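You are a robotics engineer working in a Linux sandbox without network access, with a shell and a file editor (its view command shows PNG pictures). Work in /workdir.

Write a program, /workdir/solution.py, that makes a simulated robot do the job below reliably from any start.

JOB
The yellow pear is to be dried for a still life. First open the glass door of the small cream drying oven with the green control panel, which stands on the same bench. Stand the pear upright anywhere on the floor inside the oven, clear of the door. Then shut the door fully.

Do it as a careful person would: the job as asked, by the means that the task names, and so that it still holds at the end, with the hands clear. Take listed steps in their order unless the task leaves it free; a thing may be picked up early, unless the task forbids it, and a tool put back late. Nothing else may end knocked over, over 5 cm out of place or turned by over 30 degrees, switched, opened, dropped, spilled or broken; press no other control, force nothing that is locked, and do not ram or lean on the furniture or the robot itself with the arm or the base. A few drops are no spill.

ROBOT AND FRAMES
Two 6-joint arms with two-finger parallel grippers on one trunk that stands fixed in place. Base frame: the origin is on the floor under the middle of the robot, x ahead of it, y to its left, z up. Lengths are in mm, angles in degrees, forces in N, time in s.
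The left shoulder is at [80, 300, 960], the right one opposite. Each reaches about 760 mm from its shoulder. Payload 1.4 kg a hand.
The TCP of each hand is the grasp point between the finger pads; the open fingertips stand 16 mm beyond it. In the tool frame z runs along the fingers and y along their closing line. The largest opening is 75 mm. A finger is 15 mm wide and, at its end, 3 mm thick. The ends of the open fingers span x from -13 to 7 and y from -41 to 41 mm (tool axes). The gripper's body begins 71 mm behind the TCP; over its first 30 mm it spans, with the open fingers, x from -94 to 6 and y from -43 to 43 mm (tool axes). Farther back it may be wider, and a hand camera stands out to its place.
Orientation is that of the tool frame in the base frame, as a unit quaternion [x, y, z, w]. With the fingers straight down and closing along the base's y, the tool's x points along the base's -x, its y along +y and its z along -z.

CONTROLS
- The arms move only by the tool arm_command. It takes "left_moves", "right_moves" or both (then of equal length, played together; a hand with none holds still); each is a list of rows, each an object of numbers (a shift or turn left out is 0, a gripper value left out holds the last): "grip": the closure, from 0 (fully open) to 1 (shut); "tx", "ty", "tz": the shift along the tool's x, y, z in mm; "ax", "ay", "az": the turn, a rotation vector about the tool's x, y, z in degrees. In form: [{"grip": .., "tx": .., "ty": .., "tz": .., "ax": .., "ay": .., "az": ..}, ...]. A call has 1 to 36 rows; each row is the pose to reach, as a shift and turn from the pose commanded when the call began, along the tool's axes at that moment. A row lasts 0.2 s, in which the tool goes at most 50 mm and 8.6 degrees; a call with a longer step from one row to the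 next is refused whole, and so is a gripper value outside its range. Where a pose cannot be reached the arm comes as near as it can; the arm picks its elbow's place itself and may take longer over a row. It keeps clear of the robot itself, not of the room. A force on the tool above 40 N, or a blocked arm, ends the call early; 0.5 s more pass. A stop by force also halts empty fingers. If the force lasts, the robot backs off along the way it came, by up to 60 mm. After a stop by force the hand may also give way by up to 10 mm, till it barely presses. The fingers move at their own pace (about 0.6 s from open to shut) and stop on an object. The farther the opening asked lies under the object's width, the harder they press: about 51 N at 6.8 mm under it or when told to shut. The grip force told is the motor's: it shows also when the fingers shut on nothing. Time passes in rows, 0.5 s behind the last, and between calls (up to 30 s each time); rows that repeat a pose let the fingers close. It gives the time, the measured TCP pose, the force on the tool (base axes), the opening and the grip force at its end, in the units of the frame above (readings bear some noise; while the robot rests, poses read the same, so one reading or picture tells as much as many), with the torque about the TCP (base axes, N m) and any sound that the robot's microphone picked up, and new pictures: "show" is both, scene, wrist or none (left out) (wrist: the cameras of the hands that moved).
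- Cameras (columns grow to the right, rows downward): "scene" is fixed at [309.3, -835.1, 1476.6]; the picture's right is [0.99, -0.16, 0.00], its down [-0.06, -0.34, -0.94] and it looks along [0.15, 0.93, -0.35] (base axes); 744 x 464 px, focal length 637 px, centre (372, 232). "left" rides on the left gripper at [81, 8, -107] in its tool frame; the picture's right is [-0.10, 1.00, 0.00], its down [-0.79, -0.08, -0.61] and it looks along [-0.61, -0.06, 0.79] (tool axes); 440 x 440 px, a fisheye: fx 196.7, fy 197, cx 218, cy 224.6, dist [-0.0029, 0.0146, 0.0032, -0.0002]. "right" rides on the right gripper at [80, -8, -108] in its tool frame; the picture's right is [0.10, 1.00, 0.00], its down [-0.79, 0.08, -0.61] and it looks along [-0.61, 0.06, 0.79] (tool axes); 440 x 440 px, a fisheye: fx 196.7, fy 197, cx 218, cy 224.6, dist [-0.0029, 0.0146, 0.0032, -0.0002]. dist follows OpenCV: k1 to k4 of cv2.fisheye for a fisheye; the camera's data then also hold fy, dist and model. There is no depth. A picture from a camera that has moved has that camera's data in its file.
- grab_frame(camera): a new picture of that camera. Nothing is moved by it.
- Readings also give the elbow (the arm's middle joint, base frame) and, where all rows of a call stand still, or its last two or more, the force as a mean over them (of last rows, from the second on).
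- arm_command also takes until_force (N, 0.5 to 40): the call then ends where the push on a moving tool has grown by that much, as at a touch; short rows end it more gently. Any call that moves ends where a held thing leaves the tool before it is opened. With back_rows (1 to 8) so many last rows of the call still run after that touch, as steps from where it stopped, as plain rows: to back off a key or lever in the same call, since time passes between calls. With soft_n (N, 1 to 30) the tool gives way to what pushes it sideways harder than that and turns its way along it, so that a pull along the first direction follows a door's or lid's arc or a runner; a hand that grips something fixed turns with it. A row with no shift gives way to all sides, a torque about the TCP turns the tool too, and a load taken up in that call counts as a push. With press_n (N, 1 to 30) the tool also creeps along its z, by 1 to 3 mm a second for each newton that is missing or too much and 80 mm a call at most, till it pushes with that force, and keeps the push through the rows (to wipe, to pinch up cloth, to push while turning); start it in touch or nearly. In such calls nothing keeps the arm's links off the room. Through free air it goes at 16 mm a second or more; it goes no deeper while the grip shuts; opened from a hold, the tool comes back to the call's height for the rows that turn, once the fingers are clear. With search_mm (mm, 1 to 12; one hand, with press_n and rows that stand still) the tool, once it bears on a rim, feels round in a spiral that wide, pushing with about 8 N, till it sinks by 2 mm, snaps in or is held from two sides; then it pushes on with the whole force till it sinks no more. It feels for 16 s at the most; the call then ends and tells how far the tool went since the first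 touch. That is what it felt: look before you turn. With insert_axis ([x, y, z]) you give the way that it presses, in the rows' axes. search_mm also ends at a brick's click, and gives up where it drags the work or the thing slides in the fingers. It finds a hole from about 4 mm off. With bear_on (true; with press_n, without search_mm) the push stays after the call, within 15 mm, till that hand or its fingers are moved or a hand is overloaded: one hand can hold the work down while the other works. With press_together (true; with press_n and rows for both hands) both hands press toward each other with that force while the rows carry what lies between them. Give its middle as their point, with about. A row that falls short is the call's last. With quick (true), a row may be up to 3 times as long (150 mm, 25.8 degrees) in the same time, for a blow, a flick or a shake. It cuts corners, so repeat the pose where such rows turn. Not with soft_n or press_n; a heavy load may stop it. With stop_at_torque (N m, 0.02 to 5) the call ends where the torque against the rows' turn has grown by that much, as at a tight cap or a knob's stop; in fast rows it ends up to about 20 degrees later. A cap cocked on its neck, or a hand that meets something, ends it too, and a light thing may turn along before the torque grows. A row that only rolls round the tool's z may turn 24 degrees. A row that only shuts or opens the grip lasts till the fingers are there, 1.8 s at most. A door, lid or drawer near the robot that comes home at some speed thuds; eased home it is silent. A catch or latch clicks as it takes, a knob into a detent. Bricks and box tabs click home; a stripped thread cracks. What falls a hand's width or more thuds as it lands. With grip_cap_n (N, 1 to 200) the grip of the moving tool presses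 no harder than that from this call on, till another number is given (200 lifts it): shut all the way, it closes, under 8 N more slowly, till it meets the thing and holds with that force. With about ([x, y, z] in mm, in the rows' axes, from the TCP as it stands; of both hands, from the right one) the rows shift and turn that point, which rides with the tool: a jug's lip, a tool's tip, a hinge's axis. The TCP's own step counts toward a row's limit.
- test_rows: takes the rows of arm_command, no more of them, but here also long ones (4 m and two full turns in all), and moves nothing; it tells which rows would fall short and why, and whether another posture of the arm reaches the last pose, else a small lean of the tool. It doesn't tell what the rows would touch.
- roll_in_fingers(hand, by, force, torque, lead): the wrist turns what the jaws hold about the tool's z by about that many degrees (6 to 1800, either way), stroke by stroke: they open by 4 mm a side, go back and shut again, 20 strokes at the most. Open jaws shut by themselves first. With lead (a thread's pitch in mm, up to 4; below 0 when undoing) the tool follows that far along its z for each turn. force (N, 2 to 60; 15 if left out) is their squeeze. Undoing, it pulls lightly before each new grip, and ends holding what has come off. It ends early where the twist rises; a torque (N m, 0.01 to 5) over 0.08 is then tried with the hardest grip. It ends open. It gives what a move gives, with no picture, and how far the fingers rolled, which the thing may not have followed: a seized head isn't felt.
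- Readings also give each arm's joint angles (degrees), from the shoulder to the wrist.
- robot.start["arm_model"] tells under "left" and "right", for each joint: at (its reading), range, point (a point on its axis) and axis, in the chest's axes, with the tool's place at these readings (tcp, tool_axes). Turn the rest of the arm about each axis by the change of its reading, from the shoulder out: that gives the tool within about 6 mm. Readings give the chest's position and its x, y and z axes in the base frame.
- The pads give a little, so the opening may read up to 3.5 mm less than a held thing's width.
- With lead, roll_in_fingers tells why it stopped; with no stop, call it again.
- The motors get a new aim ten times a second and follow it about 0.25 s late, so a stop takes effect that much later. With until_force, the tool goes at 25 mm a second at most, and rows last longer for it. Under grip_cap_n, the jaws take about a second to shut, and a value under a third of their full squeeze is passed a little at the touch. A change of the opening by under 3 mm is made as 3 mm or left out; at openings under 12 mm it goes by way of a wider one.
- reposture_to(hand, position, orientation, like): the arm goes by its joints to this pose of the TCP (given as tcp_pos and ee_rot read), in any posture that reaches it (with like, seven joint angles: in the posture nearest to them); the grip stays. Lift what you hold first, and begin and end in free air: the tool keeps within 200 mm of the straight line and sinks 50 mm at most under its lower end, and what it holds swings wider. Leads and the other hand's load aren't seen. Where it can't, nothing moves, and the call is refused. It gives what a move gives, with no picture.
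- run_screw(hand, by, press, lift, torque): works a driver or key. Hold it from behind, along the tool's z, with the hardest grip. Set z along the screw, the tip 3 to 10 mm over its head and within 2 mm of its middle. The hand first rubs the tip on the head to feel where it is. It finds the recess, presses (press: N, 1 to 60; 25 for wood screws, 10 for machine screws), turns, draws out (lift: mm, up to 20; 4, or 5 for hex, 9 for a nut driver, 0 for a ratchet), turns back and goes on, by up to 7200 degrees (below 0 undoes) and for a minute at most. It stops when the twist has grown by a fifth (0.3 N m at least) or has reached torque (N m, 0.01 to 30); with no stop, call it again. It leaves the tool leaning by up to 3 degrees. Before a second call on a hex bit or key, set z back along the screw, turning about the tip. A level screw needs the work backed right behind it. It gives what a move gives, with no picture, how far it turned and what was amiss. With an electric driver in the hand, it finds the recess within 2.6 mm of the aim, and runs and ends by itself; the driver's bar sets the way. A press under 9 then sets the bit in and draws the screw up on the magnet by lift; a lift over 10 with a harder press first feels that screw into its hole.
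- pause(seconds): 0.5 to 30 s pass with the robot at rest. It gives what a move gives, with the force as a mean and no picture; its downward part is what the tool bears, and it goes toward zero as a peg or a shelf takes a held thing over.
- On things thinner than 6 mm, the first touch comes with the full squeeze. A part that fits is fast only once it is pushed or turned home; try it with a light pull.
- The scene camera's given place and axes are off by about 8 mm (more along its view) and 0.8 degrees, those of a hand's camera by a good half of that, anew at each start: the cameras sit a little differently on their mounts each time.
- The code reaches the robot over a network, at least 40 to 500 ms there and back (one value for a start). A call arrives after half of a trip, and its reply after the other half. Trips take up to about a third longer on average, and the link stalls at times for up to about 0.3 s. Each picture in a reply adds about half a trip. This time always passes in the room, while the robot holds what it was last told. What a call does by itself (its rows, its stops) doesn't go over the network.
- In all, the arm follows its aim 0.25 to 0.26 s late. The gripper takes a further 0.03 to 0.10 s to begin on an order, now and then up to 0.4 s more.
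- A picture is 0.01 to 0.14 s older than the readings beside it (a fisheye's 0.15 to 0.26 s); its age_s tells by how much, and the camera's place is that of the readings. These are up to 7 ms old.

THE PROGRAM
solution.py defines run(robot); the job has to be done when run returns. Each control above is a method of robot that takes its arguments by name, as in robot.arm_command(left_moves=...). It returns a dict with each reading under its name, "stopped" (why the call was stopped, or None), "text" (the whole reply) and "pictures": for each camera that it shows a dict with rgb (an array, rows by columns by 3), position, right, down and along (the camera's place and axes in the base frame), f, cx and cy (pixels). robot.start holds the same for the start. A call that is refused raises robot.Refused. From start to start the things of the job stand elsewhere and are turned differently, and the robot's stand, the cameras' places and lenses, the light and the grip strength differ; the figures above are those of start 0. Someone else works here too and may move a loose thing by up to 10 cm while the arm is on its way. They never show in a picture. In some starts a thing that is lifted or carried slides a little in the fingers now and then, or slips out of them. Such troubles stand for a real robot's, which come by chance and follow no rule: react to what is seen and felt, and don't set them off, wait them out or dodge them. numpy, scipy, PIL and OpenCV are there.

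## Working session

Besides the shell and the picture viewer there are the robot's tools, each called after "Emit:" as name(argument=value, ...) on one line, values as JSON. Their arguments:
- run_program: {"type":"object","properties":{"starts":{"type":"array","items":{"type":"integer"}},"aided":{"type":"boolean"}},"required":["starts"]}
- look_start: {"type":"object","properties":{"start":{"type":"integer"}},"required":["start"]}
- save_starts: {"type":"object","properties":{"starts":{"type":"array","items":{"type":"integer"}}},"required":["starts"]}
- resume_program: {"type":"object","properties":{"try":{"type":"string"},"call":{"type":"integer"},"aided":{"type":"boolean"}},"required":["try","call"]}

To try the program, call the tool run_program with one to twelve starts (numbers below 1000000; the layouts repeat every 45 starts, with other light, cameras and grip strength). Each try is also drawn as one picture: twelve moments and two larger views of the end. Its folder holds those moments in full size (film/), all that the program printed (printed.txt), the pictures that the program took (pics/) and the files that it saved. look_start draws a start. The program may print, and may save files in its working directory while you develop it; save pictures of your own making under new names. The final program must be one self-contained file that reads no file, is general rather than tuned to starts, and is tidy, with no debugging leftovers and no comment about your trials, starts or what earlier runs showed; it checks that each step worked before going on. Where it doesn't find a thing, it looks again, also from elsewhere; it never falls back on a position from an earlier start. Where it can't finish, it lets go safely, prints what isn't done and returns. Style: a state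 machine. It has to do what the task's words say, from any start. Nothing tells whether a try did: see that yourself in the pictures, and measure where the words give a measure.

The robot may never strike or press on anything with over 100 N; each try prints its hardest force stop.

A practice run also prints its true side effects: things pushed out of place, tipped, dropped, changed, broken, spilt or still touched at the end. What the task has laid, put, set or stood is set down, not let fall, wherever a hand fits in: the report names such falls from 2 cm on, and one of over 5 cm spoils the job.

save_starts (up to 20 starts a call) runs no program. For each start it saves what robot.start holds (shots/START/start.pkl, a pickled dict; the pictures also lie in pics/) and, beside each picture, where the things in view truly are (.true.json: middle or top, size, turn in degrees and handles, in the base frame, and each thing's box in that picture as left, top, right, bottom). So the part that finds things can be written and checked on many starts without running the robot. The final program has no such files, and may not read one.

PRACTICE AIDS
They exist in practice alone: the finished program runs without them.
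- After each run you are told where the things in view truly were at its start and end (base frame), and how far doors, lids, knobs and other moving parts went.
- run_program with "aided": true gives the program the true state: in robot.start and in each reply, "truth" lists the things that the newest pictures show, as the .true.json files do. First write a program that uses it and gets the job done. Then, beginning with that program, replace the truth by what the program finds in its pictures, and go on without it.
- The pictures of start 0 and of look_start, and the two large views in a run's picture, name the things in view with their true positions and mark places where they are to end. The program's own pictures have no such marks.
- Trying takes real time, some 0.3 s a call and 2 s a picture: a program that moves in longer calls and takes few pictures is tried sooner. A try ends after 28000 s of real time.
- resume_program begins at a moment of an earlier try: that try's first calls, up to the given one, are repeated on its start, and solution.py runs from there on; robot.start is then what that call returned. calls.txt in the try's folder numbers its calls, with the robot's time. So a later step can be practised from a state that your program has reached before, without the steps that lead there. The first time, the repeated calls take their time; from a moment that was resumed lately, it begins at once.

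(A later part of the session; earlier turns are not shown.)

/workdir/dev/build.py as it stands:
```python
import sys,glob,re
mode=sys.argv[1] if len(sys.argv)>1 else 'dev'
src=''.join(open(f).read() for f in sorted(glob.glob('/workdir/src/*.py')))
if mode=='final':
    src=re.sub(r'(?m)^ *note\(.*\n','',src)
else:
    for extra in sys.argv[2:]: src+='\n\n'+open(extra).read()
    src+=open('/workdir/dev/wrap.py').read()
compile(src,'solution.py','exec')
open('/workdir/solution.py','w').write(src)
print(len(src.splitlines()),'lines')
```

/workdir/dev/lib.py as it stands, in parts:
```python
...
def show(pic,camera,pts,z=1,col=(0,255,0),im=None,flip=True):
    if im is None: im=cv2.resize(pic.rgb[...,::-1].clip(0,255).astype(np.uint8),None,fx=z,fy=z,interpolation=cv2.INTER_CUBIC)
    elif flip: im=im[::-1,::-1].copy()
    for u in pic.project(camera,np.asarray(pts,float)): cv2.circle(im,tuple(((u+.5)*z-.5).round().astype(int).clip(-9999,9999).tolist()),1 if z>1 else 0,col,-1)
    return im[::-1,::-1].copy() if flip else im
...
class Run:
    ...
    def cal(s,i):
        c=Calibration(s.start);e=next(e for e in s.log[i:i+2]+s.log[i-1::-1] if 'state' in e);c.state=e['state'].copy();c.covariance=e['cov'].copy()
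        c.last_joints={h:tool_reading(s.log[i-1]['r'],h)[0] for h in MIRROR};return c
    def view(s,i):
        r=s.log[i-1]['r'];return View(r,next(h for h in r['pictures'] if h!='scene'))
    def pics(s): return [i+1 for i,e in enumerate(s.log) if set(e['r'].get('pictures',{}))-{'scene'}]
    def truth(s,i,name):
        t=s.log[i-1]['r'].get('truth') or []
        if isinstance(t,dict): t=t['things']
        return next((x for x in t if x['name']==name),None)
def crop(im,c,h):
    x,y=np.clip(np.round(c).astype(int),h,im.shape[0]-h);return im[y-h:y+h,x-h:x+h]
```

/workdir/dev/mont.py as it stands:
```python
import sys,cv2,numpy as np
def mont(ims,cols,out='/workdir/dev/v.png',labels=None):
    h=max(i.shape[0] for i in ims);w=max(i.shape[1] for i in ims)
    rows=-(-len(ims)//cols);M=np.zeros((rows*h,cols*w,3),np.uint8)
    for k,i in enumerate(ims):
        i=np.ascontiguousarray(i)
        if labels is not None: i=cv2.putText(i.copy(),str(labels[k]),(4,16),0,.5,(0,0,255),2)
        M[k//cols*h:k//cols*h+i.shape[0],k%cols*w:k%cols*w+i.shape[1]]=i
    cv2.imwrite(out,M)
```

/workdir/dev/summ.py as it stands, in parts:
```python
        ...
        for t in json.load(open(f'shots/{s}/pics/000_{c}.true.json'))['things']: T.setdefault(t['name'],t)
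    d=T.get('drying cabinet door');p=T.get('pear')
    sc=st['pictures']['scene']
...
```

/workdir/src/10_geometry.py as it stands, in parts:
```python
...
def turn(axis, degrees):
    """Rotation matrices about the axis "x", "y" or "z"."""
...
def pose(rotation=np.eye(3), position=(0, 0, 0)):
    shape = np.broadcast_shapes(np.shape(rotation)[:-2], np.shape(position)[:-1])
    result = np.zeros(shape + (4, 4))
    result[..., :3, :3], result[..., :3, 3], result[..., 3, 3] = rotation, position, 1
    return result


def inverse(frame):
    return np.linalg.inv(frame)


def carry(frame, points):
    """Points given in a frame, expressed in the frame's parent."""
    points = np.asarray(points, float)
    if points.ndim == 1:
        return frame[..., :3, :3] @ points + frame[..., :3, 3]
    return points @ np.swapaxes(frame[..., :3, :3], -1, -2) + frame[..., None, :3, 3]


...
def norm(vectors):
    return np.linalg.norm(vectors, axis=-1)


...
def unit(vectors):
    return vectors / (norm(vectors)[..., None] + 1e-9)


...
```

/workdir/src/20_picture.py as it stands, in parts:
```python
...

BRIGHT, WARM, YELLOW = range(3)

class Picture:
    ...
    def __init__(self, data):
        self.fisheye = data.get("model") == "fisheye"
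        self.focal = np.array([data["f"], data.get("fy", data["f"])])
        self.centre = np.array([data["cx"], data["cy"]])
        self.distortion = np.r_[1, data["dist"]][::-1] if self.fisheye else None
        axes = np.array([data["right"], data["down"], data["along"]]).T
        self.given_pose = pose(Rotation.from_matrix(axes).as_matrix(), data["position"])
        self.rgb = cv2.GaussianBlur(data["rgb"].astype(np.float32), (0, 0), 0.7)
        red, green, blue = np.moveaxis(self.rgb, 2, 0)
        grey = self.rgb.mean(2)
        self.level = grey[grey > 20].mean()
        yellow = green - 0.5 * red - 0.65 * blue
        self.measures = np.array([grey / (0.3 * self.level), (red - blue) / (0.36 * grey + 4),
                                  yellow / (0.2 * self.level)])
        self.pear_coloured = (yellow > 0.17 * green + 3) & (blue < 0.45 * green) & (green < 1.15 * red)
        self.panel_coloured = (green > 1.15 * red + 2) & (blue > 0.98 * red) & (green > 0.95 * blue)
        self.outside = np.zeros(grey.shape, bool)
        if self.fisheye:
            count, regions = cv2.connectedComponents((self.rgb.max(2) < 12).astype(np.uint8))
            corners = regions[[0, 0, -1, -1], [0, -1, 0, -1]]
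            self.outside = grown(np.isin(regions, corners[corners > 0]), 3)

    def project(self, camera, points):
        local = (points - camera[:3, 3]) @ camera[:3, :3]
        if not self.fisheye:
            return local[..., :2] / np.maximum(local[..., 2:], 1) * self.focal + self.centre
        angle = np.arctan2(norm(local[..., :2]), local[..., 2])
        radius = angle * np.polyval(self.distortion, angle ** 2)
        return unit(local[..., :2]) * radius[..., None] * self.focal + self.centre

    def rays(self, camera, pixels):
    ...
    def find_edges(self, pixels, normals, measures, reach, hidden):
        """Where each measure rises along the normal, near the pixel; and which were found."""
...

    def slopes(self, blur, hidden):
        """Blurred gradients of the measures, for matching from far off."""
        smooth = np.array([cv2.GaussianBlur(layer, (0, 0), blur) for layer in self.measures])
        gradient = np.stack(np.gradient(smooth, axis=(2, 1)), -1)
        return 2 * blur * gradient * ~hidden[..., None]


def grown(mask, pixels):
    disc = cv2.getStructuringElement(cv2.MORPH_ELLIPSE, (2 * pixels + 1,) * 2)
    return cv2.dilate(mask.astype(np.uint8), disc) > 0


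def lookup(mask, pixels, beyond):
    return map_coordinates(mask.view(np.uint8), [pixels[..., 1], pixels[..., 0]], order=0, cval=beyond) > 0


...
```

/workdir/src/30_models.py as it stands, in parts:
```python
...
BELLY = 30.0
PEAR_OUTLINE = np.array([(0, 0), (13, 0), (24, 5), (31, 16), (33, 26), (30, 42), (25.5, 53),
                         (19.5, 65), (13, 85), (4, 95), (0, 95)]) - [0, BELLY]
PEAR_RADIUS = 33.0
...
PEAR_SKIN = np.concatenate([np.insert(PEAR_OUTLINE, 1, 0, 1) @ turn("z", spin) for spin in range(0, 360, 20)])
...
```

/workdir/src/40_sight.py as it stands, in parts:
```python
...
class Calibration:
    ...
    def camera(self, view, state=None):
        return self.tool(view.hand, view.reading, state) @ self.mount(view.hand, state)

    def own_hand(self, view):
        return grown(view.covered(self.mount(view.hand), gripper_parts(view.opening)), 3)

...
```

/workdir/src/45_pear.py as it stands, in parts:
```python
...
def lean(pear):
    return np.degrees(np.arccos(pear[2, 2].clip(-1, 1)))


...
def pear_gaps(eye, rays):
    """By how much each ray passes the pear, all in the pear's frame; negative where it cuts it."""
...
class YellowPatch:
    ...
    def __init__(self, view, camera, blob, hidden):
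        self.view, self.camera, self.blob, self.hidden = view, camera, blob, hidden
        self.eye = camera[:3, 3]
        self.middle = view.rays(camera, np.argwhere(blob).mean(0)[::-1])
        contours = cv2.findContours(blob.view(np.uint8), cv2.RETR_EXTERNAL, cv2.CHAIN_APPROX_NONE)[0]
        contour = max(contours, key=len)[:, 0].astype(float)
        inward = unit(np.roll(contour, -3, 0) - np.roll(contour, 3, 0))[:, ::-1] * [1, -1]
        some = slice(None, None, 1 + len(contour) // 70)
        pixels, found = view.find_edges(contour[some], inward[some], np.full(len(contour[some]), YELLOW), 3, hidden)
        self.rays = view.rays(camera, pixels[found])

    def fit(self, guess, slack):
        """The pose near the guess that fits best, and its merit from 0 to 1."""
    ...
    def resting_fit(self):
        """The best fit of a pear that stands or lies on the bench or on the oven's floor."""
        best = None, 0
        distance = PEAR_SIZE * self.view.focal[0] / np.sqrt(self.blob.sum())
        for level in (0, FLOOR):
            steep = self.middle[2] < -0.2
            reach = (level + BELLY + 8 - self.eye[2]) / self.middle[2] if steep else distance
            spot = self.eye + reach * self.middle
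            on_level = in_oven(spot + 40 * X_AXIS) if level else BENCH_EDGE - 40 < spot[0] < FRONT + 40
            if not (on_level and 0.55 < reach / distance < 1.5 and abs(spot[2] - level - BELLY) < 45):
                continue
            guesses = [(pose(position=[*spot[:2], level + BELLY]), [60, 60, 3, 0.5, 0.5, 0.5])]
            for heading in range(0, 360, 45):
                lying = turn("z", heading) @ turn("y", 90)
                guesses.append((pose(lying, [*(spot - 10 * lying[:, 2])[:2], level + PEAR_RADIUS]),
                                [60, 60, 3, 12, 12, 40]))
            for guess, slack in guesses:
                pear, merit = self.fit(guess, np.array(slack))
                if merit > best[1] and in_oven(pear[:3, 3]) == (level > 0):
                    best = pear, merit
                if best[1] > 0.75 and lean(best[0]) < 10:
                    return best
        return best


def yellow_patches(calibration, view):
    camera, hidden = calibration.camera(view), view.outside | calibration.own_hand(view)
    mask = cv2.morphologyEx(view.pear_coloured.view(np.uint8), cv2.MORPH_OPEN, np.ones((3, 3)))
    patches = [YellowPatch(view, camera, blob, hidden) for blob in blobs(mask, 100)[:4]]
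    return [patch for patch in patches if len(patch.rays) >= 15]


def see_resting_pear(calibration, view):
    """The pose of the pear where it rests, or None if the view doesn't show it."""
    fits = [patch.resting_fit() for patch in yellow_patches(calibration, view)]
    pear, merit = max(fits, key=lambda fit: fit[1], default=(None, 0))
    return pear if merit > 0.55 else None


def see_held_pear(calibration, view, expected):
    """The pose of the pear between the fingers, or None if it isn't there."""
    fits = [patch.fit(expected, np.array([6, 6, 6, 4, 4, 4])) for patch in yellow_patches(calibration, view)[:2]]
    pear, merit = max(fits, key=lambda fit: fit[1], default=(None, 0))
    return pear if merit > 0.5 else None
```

View /workdir/dev/v.png

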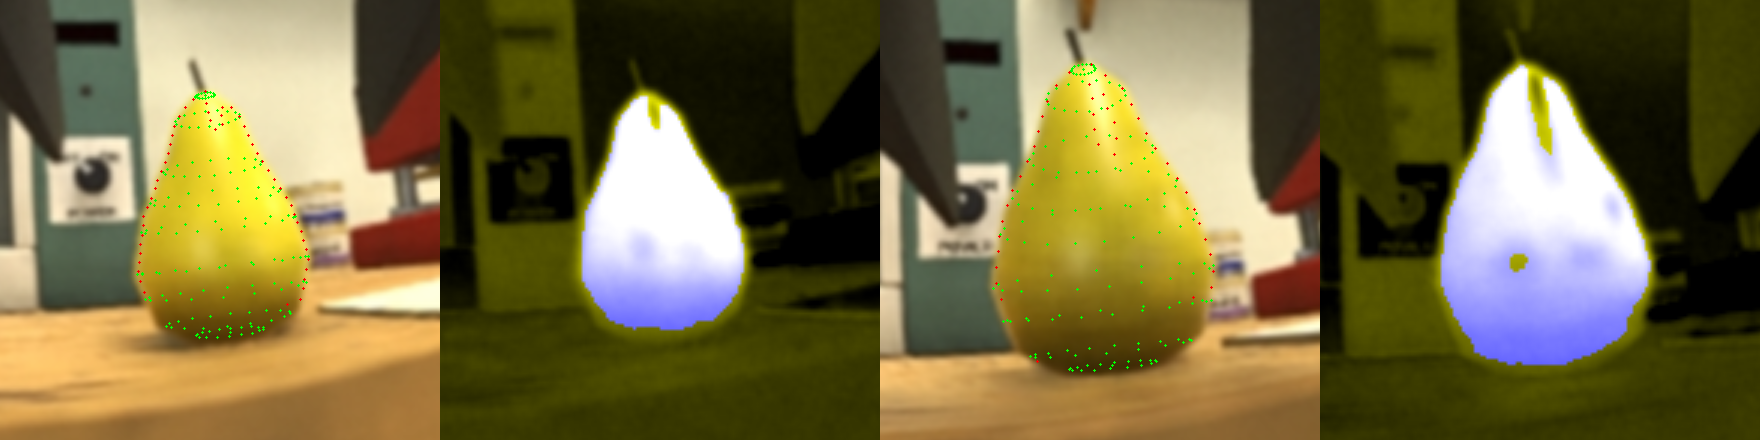

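```bash
cd /workdir && python - <<'EOF'
p='src/20_picture.py';s=open(p).read()
s=s.replace("BRIGHT, WARM, YELLOW = range(3)","BRIGHT, WARM = range(2)")
s=s.replace('''        self.measures = np.array([grey / (0.3 * self.level), (red - blue) / (0.36 * grey + 4),
                                  yellow / (0.2 * self.level)])
''','''        self.measures = np.array([grey / (0.3 * self.level), (red - blue) / (0.36 * grey + 4)])
''')
s=s.replace('''    def slopes(self''','''    def find_rim(self, pixels, inward, hidden):
        """Points near the pixels where the colour changes fastest from outside to inside."""
        steps = np.arange(-5, 4.1, 0.5)
        across = pixels[:, None] + inward[:, None] * steps[:, None]
        colours = cv2.remap(self.rgb, across.astype(np.float32), None, cv2.INTER_LINEAR)
        contrast = colours[:, -4:].mean(1) - colours[:, :3].mean(1)
        rise = ((colours[:, 2:] - colours[:, :-2]) * unit(contrast)[:, None]).sum(-1)
        peak = rise.argmax(1)
        weights = (rise - 0.5 * rise.max(1, keepdims=True)).clip(0) * (abs(np.arange(17) - peak[:, None]) <= 3)
        offsets = (weights * steps[1:-1]).sum(1) / (weights.sum(1) + 1e-6)
        found = (rise.max(1) > 0.06 * self.level) & (peak > 0) & (peak < 16) & ~lookup(hidden, across[:, 6], True)
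        return (pixels + inward * offsets[:, None])[found]

    def slopes(self''')
open(p,'w').write(s)
p='src/45_pear.py';s=open(p).read()
s=s.replace('''        pixels, found = view.find_edges(contour[some], inward[some], np.full(len(contour[some]), YELLOW), 3, hidden)
        self.rays = view.rays(camera, pixels[found])
''','''        self.rays = view.rays(camera, view.find_rim(contour[some], inward[some], hidden))
''')
s=s.replace('''        self.view, self.camera, self.blob, self.hidden = view, camera, blob, hidden
''','''        blob = ~grown(~grown(blob, 6), 6)
        self.view, self.camera, self.blob, self.hidden = view, camera, blob, hidden
''')
open(p,'w').write(s)
EOF
cd dev && cat > pearfit2.py <<'EOF'
from lib import *
import lib
D=[];ims=[]
for name in sys.argv[1:]:
  R=Run(name)
  for i in R.pics():
    if i<6: continue
    v=R.view(i);c=R.cal(i);t=R.truth(i,'pear')
    if t is None or t['tilt']>1: continue
    d=R.start
    piv=next(x for e in R.log for x in (e['r'].get('truth') or []) if x['name']=='drying cabinet door')['pivot']
    loc=np.subtract(t['centre'],piv);loc[2]=t['foot_top_z'][0]-880+30
    if norm(c.camera(v)[:3,3]-loc)>240: continue
    P=yellow_patches(c,v)
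    if not P: continue
    D.append((P[0],loc,t['yaw'],v,c))
Z=np.array([0,1.5,5,10,17,26,35,44,53,63,73,82,88,92,95.])
def prof(x): return np.array([(0,0),*zip(x[:15],Z*x[15]),(0,Z[-1]*x[15])])-[0,30]
x0=np.r_[np.interp(Z,PEAR_OUTLINE[1:-1,1]+30,PEAR_OUTLINE[1:-1,0]),1]
def gaps(x,k):
    lib.PEAR_OUTLINE=prof(x);P,loc,yaw=D[k][:3];s=x[18+3*k:21+3*k]
    pear=pose(turn('z',yaw)@turn('x',x[16])@turn('y',x[17]),loc+s)
    return pear_gaps(carry(inverse(pear),P.eye),P.rays@pear[:3,:3])
f=lambda x:np.concatenate([np.arcsinh(gaps(x,k)/.5) for k in range(len(D))]+[x[18:]/2,(x[:15]-x0[:15])/3,[(x[5]-33)*10,(x[15]-1)*30],np.diff(x[3:12],3)/.7])
r=least_squares(f,np.r_[x0,0,0,np.zeros(3*len(D))],max_nfev=25,x_scale=np.r_[np.ones(15),.01,1,1,np.ones(3*len(D))])
print(len(D),prof(r.x).T+[[0],[30]],'lean',r.x[16:18]);print(r.x[18:].reshape(-1,3).mean(0),r.x[18:].reshape(-1,3).std(0),[round(float(np.median(abs(gaps(r.x,k)))),2) for k in range(len(D))])
for k,(P,loc,yaw,v,c) in enumerate(D[:8]):
    u=(440-v.project(P.camera,loc+[0,0,15]))*2
    ims.append(crop(show(v,P.camera,P.eye+P.rays*100,2,(0,0,255)),u,150))
mont(ims,4)
EOF
python pearfit2.py 006_start19
```

```text
3 [[ 0.  13.  12.5 22.7 26.9 30.7 33.  33.2 31.2 27.4 22.2 17.2 13.6 11.8  0.7  9.7  0. ]
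 [ 0.   0.   1.6  5.2 10.4 17.7 27.  36.3 45.7 55.  65.4 75.8 85.1 91.4 95.5 98.6 98.6]] lean [-3.9  0.9]
[-0.  -0.5  3.1] [1.6 2.4 2.3] [0.78, 0.25, 0.24]
```

```bash
cd /workdir && python - <<'EOF'
p='src/30_models.py';s=open(p).read()
s=s.replace('''[(0, 0), (13, 0), (24, 5), (31, 16), (33, 26), (30, 42), (25.5, 53),
                         (19.5, 65), (13, 85), (4, 95), (0, 95)]''','''[(0, 0), (13, 0), (24, 5), (30.5, 16), (33, 28), (31.5, 42), (27, 54),
                         (21, 66), (13, 86), (5, 96), (0, 96)]''')
open(p,'w').write(s)
p='src/45_pear.py';s=open(p).read()
s=s.replace("[60, 60, 3, 0.5, 0.5, 0.5]","[60, 60, 3, 1.5, 1.5, 1.5]").replace("if best[1] > 0.75 and","if best[1] > 0.5 and").replace("merit > 0.55 else","merit > 0.4 else").replace("merit > 0.5 else","merit > 0.3 else")
open(p,'w').write(s)
EOF
python dev/build.py dev dev/x1.py
```

```text
1147 lines
```

Emit:
run_program(starts=[19,23,32], aided=true)

```text
start 19: the program ran to its end; ended at 106 s after 58 calls; force stops 0; side effects: sill pear is still touched; picture: runs/007_start19/film.png
truly, at the start (base frame, mm): drying cabinet door middle [690.0, 114.0, 1050.0], turned to 0.0 degrees (shut 0.0, open 115.0); pear middle [471.0, -109.0, 928.0], turned 84.0 degrees; hare transfer film middle [451.0, -325.0, 880.0], turned -90.0 degrees; bird film negative middle [456.0, 285.0, 880.0], turned -91.0 degrees; cream coaster blank middle [456.0, -210.0, 882.0], turned -90.0 degrees; boat transfer film middle [451.0, -435.0, 880.0], turned -90.0 degrees; cyanotype sheet middle [461.0, 460.0, 880.0], turned -90.0 degrees; white coaster blank middle [478.0, -548.0, 882.0], turned 0.0 degrees; plate bench left drawer middle [609.0, -158.0, 760.0], slid to 0.0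 (shut 0.0, open 360.0); orange polymer plate middle [461.0, 640.0, 881.0], turned -88.0 degrees; heat press die middle [656.0, -450.0, 964.0], slid to 0.0 (shut 0.0, open 24.0); heat press power switch middle [576.0, -588.0, 920.0], turned to 0.0 degrees (shut 0.0, open 90.0); plate bench far left drawer middle [609.0, 527.0, 760.0], slid to 0.0 (shut 0.0, open 360.0); screen squeegee middle [458.0, -670.0, 891.0], turned -90.0 degrees; exposure unit start button middle [626.0, 550.0, 975.0], slid to -0.0 (shut 0.0, open 4.0); heat press middle [689.0, -492.0, 990.0], turned -90.0 degrees
truly, at the end (base frame, mm): drying cabinet door middle [522.0, 304.0, 1050.0], turned to 101.3 degrees (shut 0.0, open 115.0); pear middle [640.0, 143.0, 990.0], turned 109.0 degrees; drying cabinet floor top [830.0, 120.0, 930.0], turned -90.0 degrees; drying cabinet power switch middle [685.0, -85.0, 980.0], turned to 0.0 degrees (shut 0.0, open 90.0); drying cabinet middle [850.0, 75.0, 1025.0], turned -90.0 degrees; bird film negative middle [456.0, 285.0, 880.0], turned -91.0 degrees; exposure unit cord middle [756.0, 423.0, 896.0]; cream coaster blank middle [456.0, -210.0, 882.0], turned -90.0 degrees; exposure unit plug middle [816.0, 430.0, 923.0], turned 0.0 degrees; drying cabinet fan middle [971.0, 120.0, 1060.0], turned to -0.0 degrees (shut 0.0, open 360.0); hare transfer film middle [451.0, -325.0, 880.0], turned -90.0 degrees; plate bench left drawer middle [609.0, -158.0, 760.0], slid to 0.0 (shut 0.0, open 360.0); cyanotype sheet middle [461.0, 460.0, 880.0], turned -90.0 degrees; boat transfer film middle [451.0, -435.0, 880.0], turned -90.0 degrees; exposure unit timer dial middle [721.0, 550.0, 985.0], turned to 0.0 degrees (shut 0.0, open 270.0); plate bench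 far left drawer middle [609.0, 527.0, 760.0], slid to 0.0 (shut 0.0, open 360.0)
truly, parts that move: drying cabinet door turns from 0 (shut) to 115 (open) degrees: 0 at the start, 0 to 101.3 on the way, 101.3 at the end; plate bench left drawer slides from 0 (shut) to 360 (open) mm: 0 at the start, 0 to 0 on the way, 0 at the end; heat press die slides from 0 (shut) to 24 (open) mm: 0 at the start, 0 to 0 on the way, 0 at the end; heat press power switch turns from 0 (shut) to 90 (open) degrees: 0 at the start, 0 to 0 on the way, 0 at the end; plate bench far left drawer slides from 0 (shut) to 360 (open) mm: 0 at the start, 0 to 0 on the way, 0 at the end; exposure unit start button slides from 0 (shut) to 4 (open) mm: -0 at the start, -0 to -0 on the way, -0 at the end; drying cabinet power switch turns from 0 (shut) to 90 (open) degrees: 0 at the start, 0 to 0 on the way, 0 at the end; heat press lever turns from 0 (shut) to 42 (open) degrees: -0 at the start, -0 to -0 on the way, -0 at the end
Traceback (most recent call last):
  File "solution.py", line 1141, in run
    _run(_Proxy(robot))
    ~~~~^^^^^^^^^^^^^^^
  File "solution.py", line 1089, in run
    a.go_straight(above,CAREFUL);st('above',a);a.settle();j.observe(a)
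    ~~~~~~~~~~~~~^^^^^^^^^^^^^^^
  File "solution.py", line 969, in go_straight
    self.go(straight(self.aimed_tool(), goal), speed)
    ~~~~~~~^^^^^^^^^^^^^^^^^^^^^^^^^^^^^^^^^^^^^^^^^^
  File "solution.py", line 965, in go
    if not self.follow(tools, speed):
           ~~~~~~~~~~~^^^^^^^^^^^^^^
  File "solution.py", line 948, in follow
    joints = self.joints_to_read(tools)
  File "solution.py", line 943, in joints_to_read
    raise Setback("a pose is out of reach")
<run_path>.Setback: a pose is out of reach

start 23: the program ran to its end; ended at 108 s after 57 calls; force stops 0; side effects: sill pear is still touched; picture: runs/007_start23/film.png
truly, at the start (base frame, mm): drying cabinet door middle [690.0, 114.0, 1050.0], turned to 0.0 degrees (shut 0.0, open 115.0); pear middle [429.0, -93.0, 928.0], turned -61.0 degrees; hare transfer film middle [451.0, -325.0, 880.0], turned -90.0 degrees; bird film negative middle [456.0, 285.0, 880.0], turned -91.0 degrees; cream coaster blank middle [456.0, -210.0, 882.0], turned -90.0 degrees; boat transfer film middle [451.0, -435.0, 880.0], turned -90.0 degrees; cyanotype sheet middle [461.0, 460.0, 880.0], turned -90.0 degrees; white coaster blank middle [478.0, -548.0, 882.0], turned 0.0 degrees; plate bench left drawer middle [609.0, -158.0, 760.0], slid to 0.0 (shut 0.0, open 360.0); orange polymer plate middle [461.0, 640.0, 881.0], turned -88.0 degrees; heat press die middle [656.0, -450.0, 964.0], slid to 0.0 (shut 0.0, open 24.0); heat press power switch middle [576.0, -588.0, 920.0], turned to 0.0 degrees (shut 0.0, open 90.0); screen squeegee middle [458.0, -670.0, 891.0], turned -90.0 degrees; plate bench far left drawer middle [609.0, 527.0, 760.0], slid to 0.0 (shut 0.0, open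 360.0); exposure unit start button middle [626.0, 550.0, 975.0], slid to -0.0 (shut 0.0, open 4.0); heat press middle [689.0, -492.0, 990.0], turned -90.0 degrees
truly, at the end (base frame, mm): drying cabinet door middle [522.0, 304.0, 1050.0], turned to 101.2 degrees (shut 0.0, open 115.0); pear middle [628.0, 190.0, 985.0], turned -27.0 degrees; drying cabinet floor top [830.0, 120.0, 930.0], turned -90.0 degrees; bird film negative middle [456.0, 285.0, 880.0], turned -91.0 degrees; exposure unit cord middle [756.0, 423.0, 896.0]; drying cabinet power switch middle [685.0, -85.0, 980.0], turned to 0.0 degrees (shut 0.0, open 90.0); drying cabinet middle [850.0, 75.0, 1025.0], turned -90.0 degrees; exposure unit plug middle [816.0, 430.0, 923.0], turned 0.0 degrees; cream coaster blank middle [456.0, -210.0, 882.0], turned -90.0 degrees; cyanotype sheet middle [461.0, 460.0, 880.0], turned -90.0 degrees; hare transfer film middle [451.0, -325.0, 880.0], turned -90.0 degrees; drying cabinet fan middle [971.0, 120.0, 1060.0], turned to -0.0 degrees (shut 0.0, open 360.0); round brush middle [933.0, 388.0, 985.0], turned 0.0 degrees; plate bench far left drawer middle [609.0, 527.0, 760.0], slid to 0.0 (shut 0.0, open 360.0); blue stoneware pot middle [969.0, 393.0, 935.0], turned 0.0 degrees; boat transfer film middle [451.0, -435.0, 880.0], turned -90.0 degrees
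truly, parts that move: drying cabinet door turns from 0 (shut) to 115 (open) degrees: 0 at the start, 0 to 101.2 on the way, 101.2 at the end; plate bench left drawer slides from 0 (shut) to 360 (open) mm: 0 at the start, 0 to 0 on the way, 0 at the end; heat press die slides from 0 (shut) to 24 (open) mm: 0 at the start, 0 to 0 on the way, 0 at the end; heat press power switch turns from 0 (shut) to 90 (open) degrees: 0 at the start, 0 to 0 on the way, 0 at the end; plate bench far left drawer slides from 0 (shut) to 360 (open) mm: 0 at the start, 0 to 0 on the way, 0 at the end; exposure unit start button slides from 0 (shut) to 4 (open) mm: -0 at the start, -0 to -0 on the way, -0 at the end; drying cabinet power switch turns from 0 (shut) to 90 (open) degrees: 0 at the start, 0 to 0 on the way, 0 at the end; heat press lever turns from 0 (shut) to 42 (open) degrees: -0 at the start, -0 to -0 on the way, -0 at the end
Traceback (most recent call last):
  File "solution.py", line 1141, in run
    _run(_Proxy(robot))
    ~~~~^^^^^^^^^^^^^^^
  File "solution.py", line 1089, in run
    a.go_straight(above,CAREFUL);st('above',a);a.settle();j.observe(a)
    ~~~~~~~~~~~~~^^^^^^^^^^^^^^^
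  File "solution.py", line 969, in go_straight
    self.go(straight(self.aimed_tool(), goal), speed)
    ~~~~~~~^^^^^^^^^^^^^^^^^^^^^^^^^^^^^^^^^^^^^^^^^^
  File "solution.py", line 965, in go
    if not self.follow(tools, speed):
           ~~~~~~~~~~~^^^^^^^^^^^^^^
  File "solution.py", line 948, in follow
    joints = self.joints_to_read(tools)
  File "solution.py", line 943, in joints_to_read
    raise Setback("a pose is out of reach")
<run_path>.Setback: a pose is out of reach

start 32: the program ran to its end; ended at 99 s after 52 calls; force stops 0; side effects: sill pear is still touched; picture: runs/007_start32/film.png
truly, at the start (base frame, mm): drying cabinet door middle [690.0, 114.0, 1050.0], turned to 0.0 degrees (shut 0.0, open 115.0); pear middle [462.0, -101.0, 928.0], turned 50.0 degrees; hare transfer film middle [451.0, -325.0, 880.0], turned -90.0 degrees; bird film negative middle [456.0, 285.0, 880.0], turned -91.0 degrees; cream coaster blank middle [456.0, -210.0, 882.0], turned -90.0 degrees; boat transfer film middle [451.0, -435.0, 880.0], turned -90.0 degrees; cyanotype sheet middle [461.0, 460.0, 880.0], turned -90.0 degrees; white coaster blank middle [478.0, -548.0, 882.0], turned 0.0 degrees; plate bench left drawer middle [609.0, -158.0, 760.0], slid to 0.0 (shut 0.0, open 360.0); orange polymer plate middle [461.0, 640.0, 881.0], turned -88.0 degrees; heat press die middle [656.0, -450.0, 964.0], slid to 0.0 (shut 0.0, open 24.0); heat press power switch middle [576.0, -588.0, 920.0], turned to 0.0 degrees (shut 0.0, open 90.0); screen squeegee middle [458.0, -670.0, 891.0], turned -90.0 degrees; plate bench far left drawer middle [609.0, 527.0, 760.0], slid to 0.0 (shut 0.0, open 360.0); exposure unit start button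 middle [626.0, 550.0, 975.0], slid to -0.0 (shut 0.0, open 4.0); heat press middle [689.0, -492.0, 990.0], turned -90.0 degrees
truly, at the end (base frame, mm): drying cabinet door middle [521.0, 303.0, 1050.0], turned to 100.8 degrees (shut 0.0, open 115.0); pear middle [457.0, -97.0, 929.0], turned 52.0 degrees; cream coaster blank middle [456.0, -210.0, 882.0], turned -90.0 degrees; drying cabinet power switch middle [685.0, -85.0, 980.0], turned to 0.0 degrees (shut 0.0, open 90.0); hare transfer film middle [451.0, -325.0, 880.0], turned -90.0 degrees; plate bench left drawer middle [609.0, -158.0, 760.0], slid to 0.0 (shut 0.0, open 360.0); boat transfer film middle [451.0, -435.0, 880.0], turned -90.0 degrees; bird film negative middle [456.0, 285.0, 880.0], turned -91.0 degrees; heat press die middle [656.0, -450.0, 964.0], slid to 0.0 (shut 0.0, open 24.0); drying cabinet middle [850.0, 75.0, 1025.0], turned -90.0 degrees; heat press lever middle [593.0, -450.0, 1194.0], turned to -0.0 degrees (shut 0.0, open 42.0); heat press middle [689.0, -492.0, 990.0], turned -90.0 degrees; white coaster blank middle [478.0, -548.0, 882.0], turned 0.0 degrees
truly, parts that move: drying cabinet door turns from 0 (shut) to 115 (open) degrees: 0 at the start, 0 to 100.8 on the way, 100.8 at the end; plate bench left drawer slides from 0 (shut) to 360 (open) mm: 0 at the start, 0 to 0 on the way, 0 at the end; heat press die slides from 0 (shut) to 24 (open) mm: 0 at the start, 0 to 0 on the way, 0 at the end; heat press power switch turns from 0 (shut) to 90 (open) degrees: 0 at the start, 0 to 0 on the way, 0 at the end; plate bench far left drawer slides from 0 (shut) to 360 (open) mm: 0 at the start, 0 to 0 on the way, 0 at the end; exposure unit start button slides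 from 0 (shut) to 4 (open) mm: -0 at the start, -0 to -0 on the way, -0 at the end; drying cabinet power switch turns from 0 (shut) to 90 (open) degrees: 0 at the start, 0 to 0 on the way, 0 at the end; heat press lever turns from 0 (shut) to 42 (open) degrees: -0 at the start, -0 to -0 on the way, -0 at the end
Traceback (most recent call last):
  File "solution.py", line 1141, in run
    _run(_Proxy(robot))
    ~~~~^^^^^^^^^^^^^^^
  File "solution.py", line 1085, in run
    up=shifted(pick,[0,0,45]);a.go_straight(up,SLOW);st('lift',a)
                              ~~~~~~~~~~~~~^^^^^^^^^
  File "solution.py", line 969, in go_straight
    self.go(straight(self.aimed_tool(), goal), speed)
    ~~~~~~~^^^^^^^^^^^^^^^^^^^^^^^^^^^^^^^^^^^^^^^^^^
  File "solution.py", line 966, in go
    raise Setback(f"the {self.hand} arm was stopped: {self.reply['stopped']}")
<run_path>.Setback: the left arm was stopped: stopped in row 10 (left hand): the held thing left the tool; the commanded pose is now the measured one
```

```bash
cd /workdir && for s in 19 23 32; do sed -n '/transfer/,$p' runs/007_start$s/notes.txt | cut -c1-150; echo; done; python - <<'EOF'
import pickle,numpy as np
np.set_printoptions(precision=1,suppress=True,linewidth=170)
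for s in (19,32):
  L=pickle.load(open(f'runs/007_start{s}/log.pkl','rb'))['log']
  for i,e in enumerate(L):
    if i<39: continue
    t=[x for x in e['r'].get('truth',[]) if x['name']=='pear']
    print(i+1,e['stack'][0],t and (t[0]['centre'],t[0]['tilt']),e['r']['left_gripper_width'],e['r']['left_gripper_force'],e['lead']['left'],e['state'][:4] if i%6==0 else '')
print(L[-1]['r']['text'][:1200])
EOF
```

```text
[38] transfer (np.float64(30.23368155122893), 'left', array([-215.5, -386.5,   32.2]), array([  92., -135.,   80.]), array([ 93.9,   3.3, -34.2]))
[39] far 73.2 miss [-2.2  1.4 -1.  -0.1  0.1 -0.1] F [-2.0, 3.8, 0.8] w 74.9 0.0 None [101.3] {}
[40] observe left True [-1.   1.6 -4.1  0.7  0.4  0.1]
[40] pear [-215.7 -388.7   30.2]
[41] near 76.3 miss [-1.9  2.2  0.9  0.   0.1 -0.3] F [-3.0, 3.5, 0.6] w 74.9 0.2 None [101.3] {}
[45] observe left True [-0.4 -0.3 -0.3  0.   0.  -0.1]
[45] pear [-215.9 -387.8   29.2]
[50] at 88.9 miss [-1.5 -1.2  2.6 -0.4 -0.4 -0. ] F [-4.1, 4.5, 0.4] w 74.9 0.1 None [101.3] {}
[51] settled 90.1 miss [ 0.1  1.1 -0.3  0.2  0.1  0.1] F [-2.2, 1.9, 1.9] w 74.9 0.1 None [101.3] {}
[52] observe left False [0. 0. 0. 0. 0. 0.]
[52] pear False
[53] shut 94.4 miss [ 0.5  0.8 -0.6  0.1  0.2 -0.3] F [-2.5, 2.7, 1.4] w 64.3 9.2 None [101.3] {}
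[54] shut 95.5 miss [ 0.6  0.8 -0.6  0.1  0.2 -0.3] F [-2.7, 2.4, 0.9] w 64.3 9.9 None [101.3] {}
[55] lift 98.5 miss [ -3.2   6.7 -19.3   2.5   2.   -0.2] F [0.2, 0.6, -4.3] w 64.3 9.7 None [101.3] {}
[56] observe left True [-0.6 -0.3 -0.9  0.1  0.1 -0.1]
[56] held False
[57] front 104.5 miss [ -6.6   4.7 -11.5   0.8   2.4  -0. ] F [-4.8, 2.5, -2.7] w 64.3 9.3 None [101.3] {}
[58] observe left True [ 0.4  1.3  2.8 -0.2 -0.1 -0.2]
[58] cpu 10

[40] transfer (np.float64(26.973522705078125), 'left', array([-261. , -368.7,   31.6]), array([  74., -115.,   80.]), array([ 92.2, -18.1, -34.2]))
[41] far 77.9 miss [-0.5 -0.3 -0.5 -0.   0.2  0. ] F [-2.3, 3.3, 0.3] w 74.7 0.0 None [101.2] {}
[42] observe left True [-1.5  2.3 -2.2  0.8  0.7  0.1]
[42] pear [-261.2 -370.1   31. ]
[43] near 81.0 miss [-0.9 -1.1 -1.4  0.3  0.5 -0.2] F [-3.3, 2.4, 1.2] w 74.7 0.1 None [101.2] {}
[47] observe left True [-0.2 -0.6 -0.3  0.1  0.  -0.1]
[47] pear [-258.8 -369.8   30.5]
[50] at 92.0 miss [-0.2  0.9  0.3 -0.1  0.1 -0.3] F [-2.7, 2.2, 0.4] w 74.7 0.1 None [101.2] {}
[50] settled 92.0 miss [-0.2  0.9  0.3 -0.1  0.1 -0.3] F [-2.7, 2.2, 0.4] w 74.7 0.1 None [101.2] {}
[51] observe left True [-0.1 -0.2 -0.6  0.1  0.  -0. ]
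[51] pear False
[52] shut 96.2 miss [ 0.6  0.3  0.5  0.   0.2 -0.4] F [-2.1, 1.8, 1.2] w 64.2 11.4 None [101.2] {}
[53] shut 97.3 miss [ 0.6  0.3  0.5  0.   0.2 -0.4] F [-1.5, 1.4, 0.9] w 64.2 11.6 None [101.2] {}
[54] lift 100.4 miss [ -3.3   4.7 -19.4   2.1   2.2  -0.3] F [0.5, 0.0, -4.3] w 64.2 11.7 None [101.2] {}
[55] observe left True [-0.3 -0.1 -0.5  0.2  0.  -0. ]
[55] held (array([-2.9, -1.7,  3.7]), np.float64(5.720376340849439))
[56] front 106.8 miss [ -5.6   3.3 -14.8   0.7   2.7   0.2] F [-3.9, 1.0, -3.0] w 64.2 11.8 None [101.2] {}
[57] observe left True [ 1.2 -0.4  1.6 -0.1 -0.1 -0.1]
[57] cpu 9

[38] transfer (np.float64(29.613522705078125), 'left', array([-222.6, -373.6,   29.2]), array([  82., -155.,   80.]), array([ 91. , -23.6, -34.2]))
[39] far 76.0 miss [ 1.6  2.4 -0.1 -0.1  0.3 -0. ] F [-1.8, 5.2, -0.1] w 75.1 0.1 None [100.8] {}
[40] observe left True [-1.3  1.6 -4.   0.6  0.4  0.1]
[40] pear [-209.6 -387.2   37.5]
[41] near 79.2 miss [ 0.2  0.4  0.1  0.   0.3 -0.1] F [-4.7, 6.4, -0.5] w 75.1 0.0 None [100.8] {}
[42] observe left True [-0.4 -0.4 -0.3  0.   0.  -0.1]
[42] pear [-223.5 -378.7   29.6]
[47] at 88.8 miss [-0.5  1.7 -0.2 -0.1  0.1 -0.1] F [-2.4, 2.7, -0.1] w 75.1 0.1 None [100.8] {}
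[48] settled 90.1 miss [ 0.  -0.3  0.4 -0.2 -0.  -0.3] F [-2.8, 3.2, 0.6] w 75.1 0.0 None [100.8] {}
[49] observe left False [0. 0. 0. 0. 0. 0.]
[49] pear False
[50] shut 94.6 miss [ 0.8 -1.2  1.6  0.1  0.  -0.3] F [-1.6, 1.3, 0.3] w 63.3 11.0 None [100.8] {}
[51] shut 95.7 miss [ 0.8 -1.3  1.6  0.1  0.  -0.3] F [-2.2, 3.2, 0.8] w 63.3 10.7 None [100.8] {}
[52] cpu 9

40 observe ([471.0, -109.0, 928.0], 0) 74.9 0.0 [ 0.1  0.4 -0.3 -0.5  0.3  0.2] 
41 go_straight ([471.0, -109.0, 928.0], 0) 74.9 0.2 [-0.1  0.4 -0.3 -0.5 -0.3 -0.2] 
42 settle ([471.0, -109.0, 928.0], 0) 74.9 0.0 [-0.1  1.1 -1.2 -0.4  0.1 -0.2] 
43 settle ([471.0, -109.0, 928.0], 0) 74.9 0.0 [-0.2  0.8 -0.7 -0.3 -0.2 -0.1] [674.4 287.1 878.4   1.4]
44 settle ([471.0, -109.0, 928.0], 0) 74.9 0.1 [-0.2  0.4 -0.2 -0.2 -0.3  0. ] 
45 observe ([471.0, -109.0, 928.0], 0) 74.9 0.0 [-0.2  0.4 -0.2 -0.2 -0.3  0. ] 
46 go_straight ([471.0, -109.0, 928.0], 0) 74.9 0.1 [-0.2  0.4 -0.3 -0.5 -0.3 -0.2] 
47 settle ([471.0, -109.0, 928.0], 0) 74.9 0.1 [-0.5  0.9 -0.7 -0.6 -0.6 -0.6] 
48 settle ([471.0, -109.0, 928.0], 0) 74.9 0.1 [-0.4  0.8 -0.3 -0.6 -0.4 -0.4] 
49 settle ([471.0, -109.0, 928.0], 0) 74.9 0.1 [-0.2  0.6  0.2 -0.6  0.1 -0.2] [674.3 287.1 878.5   1.4]
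50 go_straight ([471.0, -109.0, 928.0], 0) 74.9 0.1 [-0.2  0.6 -0.3  0.  -0.3 -0.2] 
51 settle ([471.0, -109.0, 928.0], 0) 74.9 0.1 [-0.5  0.9 -0.6  0.6 -0.5 -0.2] 
52 observe ([471.0, -109.0, 928.0], 0) 74.9 0.0 [-0.5  0.9 -0.6  0.6 -0.5 -0.2] 
53 set_fingers ([471.0, -109.0, 929.0], 0) 64.3 9.2 [-0.5  0.9 -0.6  0.6 -0.5 -0.2] 
54 look ([471.0, -109.0, 929.0], 0) 64.3 9.9 [-0.5  0.9 -0.6  0.6 -0.5 -0.2] 
55 go_straight ([467.0, -104.0, 953.0], 3) 64.3 9.7 [-0.5 -0.4 -0.6  0.6 -0.5 -0.2] [674.3 287.1 878.5   1.4]
56 observe ([467.0, -104.0, 953.0], 3) 64.3 9.3 [-0.5 -0.4 -0.6  0.6 -0.5 -0.2] 
57 go ([640.0, 143.0, 990.0], 1) 64.3 9.3 [-0.5  0.4 -0.3  0.5  0.3  0.2] 
58 observe ([640.0, 143.0, 990.0], 1) 64.3 9.0 [-0.5  0.4 -0.3  0.5  0.3  0.2] 
40 observe ([462.0, -101.0, 928.0], 0) 75.1 0.1 [ 0.1  0.4 -0.3 -0.5  0.3  0.2] 
41 go_straight ([462.0, -101.0, 928.0], 0) 75.1 0.0 [-0.1  0.4 -0.3  0.5 -0.3 -0.2] 
42 observe ([462.0, -101.0, 928.0], 0) 75.1 0.0 [-0.1  0.4 -0.3  0.5 -0.3 -0.2] 
43 go_straight ([462.0, -101.0, 928.0], 0) 75.1 0.0 [-0.1  0.4  0.3 -0.5 -0.3 -0.2] [685.1 277.2 877.7   0.5]
44 settle ([462.0, -101.0, 928.0], 0) 75.1 0.0 [-0.1  0.5  0.8 -0.9 -0.3 -0.4] 
45 settle ([462.0, -101.0, 928.0], 0) 75.1 0.2 [-0.2  0.6  0.5 -0.7 -0.2 -0.6] 
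46 settle ([462.0, -101.0, 928.0], 0) 75.1 0.2 [-0.2  0.5  0.1 -0.3 -0.1 -0.4] 
47 go_straight ([462.0, -101.0, 928.0], 0) 75.1 0.1 [-0.2  0.5 -0.3  0.4 -0.3 -0.4] 
48 settle ([462.0, -101.0, 928.0], 0) 75.1 0.0 [ 0.1  0.8 -0.8  0.6  0.  -0.4] 
49 observe ([462.0, -101.0, 928.0], 0) 75.1 0.1 [ 0.1  0.8 -0.8  0.6  0.  -0.4] [685.1 277.2 877.7   0.5]
50 set_fingers ([462.0, -102.0, 929.0], 0) 63.3 11.0 [ 0.1  0.8 -0.8  0.6  0.  -0.4] 
51 look ([462.0, -102.0, 929.0], 0) 63.3 10.7 [ 0.1  0.8 -0.8  0.6  0.  -0.4] 
52 go_straight ([457.0, -97.0, 929.0], 0) 44.8 0.1 [ 0.1 -0.4 -0.8  0.6  0.  -0.4] 
clock: 98.9
left_tcp_pos: [467.2, -104.8, 949.0]
left_ee_rot: [0.132, 0.805, -0.134, 0.563]
left_ft_force: [-1.1, 0.5, 0.4]
left_wrist_torque: [-0.04, -0.03, 0.03]
left_gripper_width: 44.8
left_gripper_force: 0.1
left_joint angles: [51.4, 29.8, 0.0, 101.4, -19.5, 116.9, 14.2]
left_elbow: [153.9, 182.1, 1188.8]
right_tcp_pos: [255.7, -174.2, 1128.0]
right_ee_rot: [-0.221, 0.829, 0.159, 0.489]
right_ft_force: [-0.2, -0.1, 0.6]
right_wrist_torque: [-0.03, 0.02, 0.0]
right_gripper_width: 75.1
right_gripper_force: 0.0
right_joint angles: [31.1, -46.1, 0.0, 116.9, 47.4, 88.4, 2.2]
right_elbow: [-86.1, -388.1, 1142.9]
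left joints allow a turn about the tool's z of: [130.0, -100.0]
chest position: [-0.1, 0.1, 960.1]
chest axes: [[1.0, 0.0, 0.0], [0.0, 1.0, 0.0], [0.0, 0.0, 1.0]]
stopped in row 10 (left hand): the held thing left the tool; the commanded pose is now the measured one
```

```bash
cd /workdir/dev && cat > t4.py <<'EOF'
from lib import *
ims=[]
for name,idx in (('007_start19',(45,52,56,58)),('007_start23',(51,55)),('007_start32',(40,49))):
  R=Run(name)
  for i in idx:
    v=R.view(i);c=R.cal(i);P=yellow_patches(c,v);t=R.truth(i,'pear');loc=np.subtract(t['centre'],(684,278,898))
    p=P[0]
    pear,m=p.fit(pose(position=loc),np.array([60,60,30,1.5,1.5,1.5]));print(i,p.blob.sum(),len(p.rays),pear[:3,3]-loc,round(m,2),round(lean(pear),1),round(np.median(abs(pear_gaps(carry(inverse(pear),p.eye),p.rays@pear[:3,:3]))),2))
    u=(440-v.project(c.camera(v),pear[:3,3]+[0,0,15]))*2
    im=show(v,c.camera(v),carry(pear,PEAR_SKIN),2);im=show(v,c.camera(v),p.eye+p.rays*100,2,(0,0,255),im)
    b=cv2.resize(p.blob.astype(np.uint8),None,fx=2,fy=2)[::-1,::-1];im[(b>0)&~(cv2.erode(b,np.ones((3,3)))>0)]=(255,0,0);ims.append(crop(im,u,190))
mont(ims,4)
EOF
python t4.py
```

```text
45 4823 47 [-2.9 -0.8 -0.8] 0.78 1.4 0.32
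52 5610 27 [10.8 -6.5 14.7] 0.35 2.1 1.31Traceback (most recent call last):
  File "/workdir/dev/t4.py", line 7, in <module>
    p=P[0]
      ~^^^
IndexError: list index out of range
```

```bash
cd /workdir/dev && cat > t4.py <<'EOF'
from lib import *
ims=[]
for name,idx in (('007_start19',(52,56,58)),('007_start23',(51,55)),('007_start32',(40,49,42))):
  R=Run(name)
  for i in idx:
    v=R.view(i);c=R.cal(i);P=yellow_patches(c,v);t=R.truth(i,'pear');loc=np.subtract(t['centre'],(684,278,898))
    u=(440-v.project(c.camera(v),loc+[0,0,15]))*2
    im=show(v,c.camera(v),[loc],2)
    if P: p=P[0];im=show(v,c.camera(v),p.eye+p.rays*100,2,(0,0,255),im)
    for m,col in ((v.pear_coloured,(255,0,0)),(c.own_hand(v),(0,255,0))):
      b=cv2.resize(m.astype(np.uint8),None,fx=2,fy=2)[::-1,::-1];im[(b>0)&~(cv2.erode(b,np.ones((3,3)))>0)]=col
    ims.append(crop(im,u,190))
mont(ims,4)
EOF
python t4.py
```

```text
(no output)
```

View /workdir/dev/v.png

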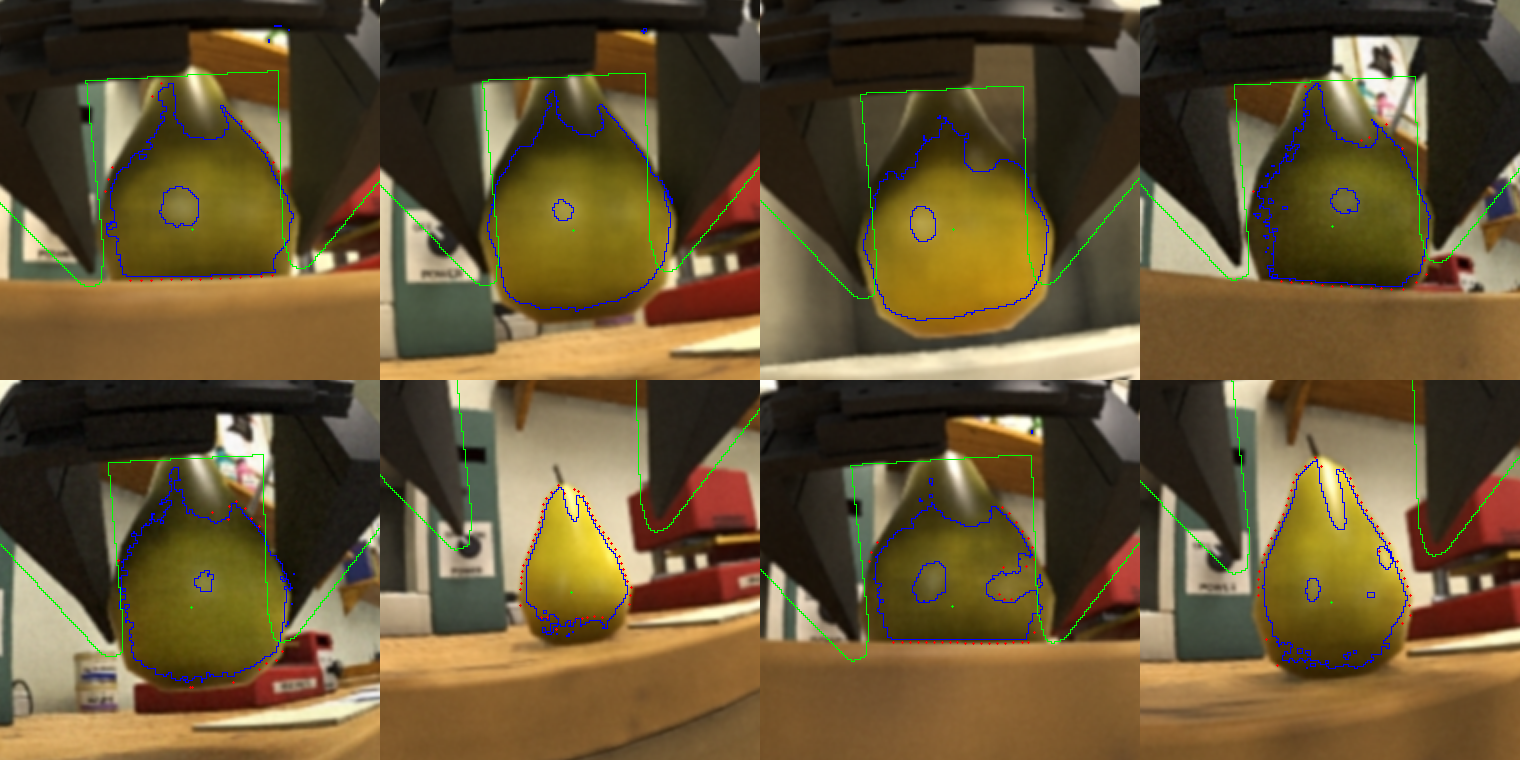

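```bash
cd /workdir && cat > solution.py <<'EOF'
import numpy as np, pickle
from scipy.spatial.transform import Rotation as Ro
def run(robot):
    R=Ro.from_quat(robot.start['left_ee_rot']).as_matrix();L=[]
    def mv(dz,n,tag,grip=None,**k):
        rows=[]
        for i in range(1,n+1):
            t=R.T@np.array([0,0,dz*i/n]);r=dict(tx=t[0],ty=t[1],tz=t[2])
            if grip is not None:r['grip']=grip
            rows.append(r)
        r=robot.arm_command(left_moves=rows,show='wrist',**k);L.append(dict(r))
        t=[x for x in r['truth'] if x['name']=='pear']
        print(tag,r['left_tcp_pos'][2],r['left_gripper_width'],r['left_gripper_force'],t and (t[0]['centre'],t[0]['tilt']),(r['stopped'] or '')[:50])
        return r
    for cap in (30,14,8,200):
        mv(0,5,f'cap{cap}',1,grip_cap_n=cap)
        r=mv(50,10,'up')
        if r['stopped']: break
        mv(0,10,'hold');mv(-50,10,'down');mv(0,5,'open',0)
    pickle.dump(L,open('log.pkl','wb'))
EOF
```

```text
(no output)
```

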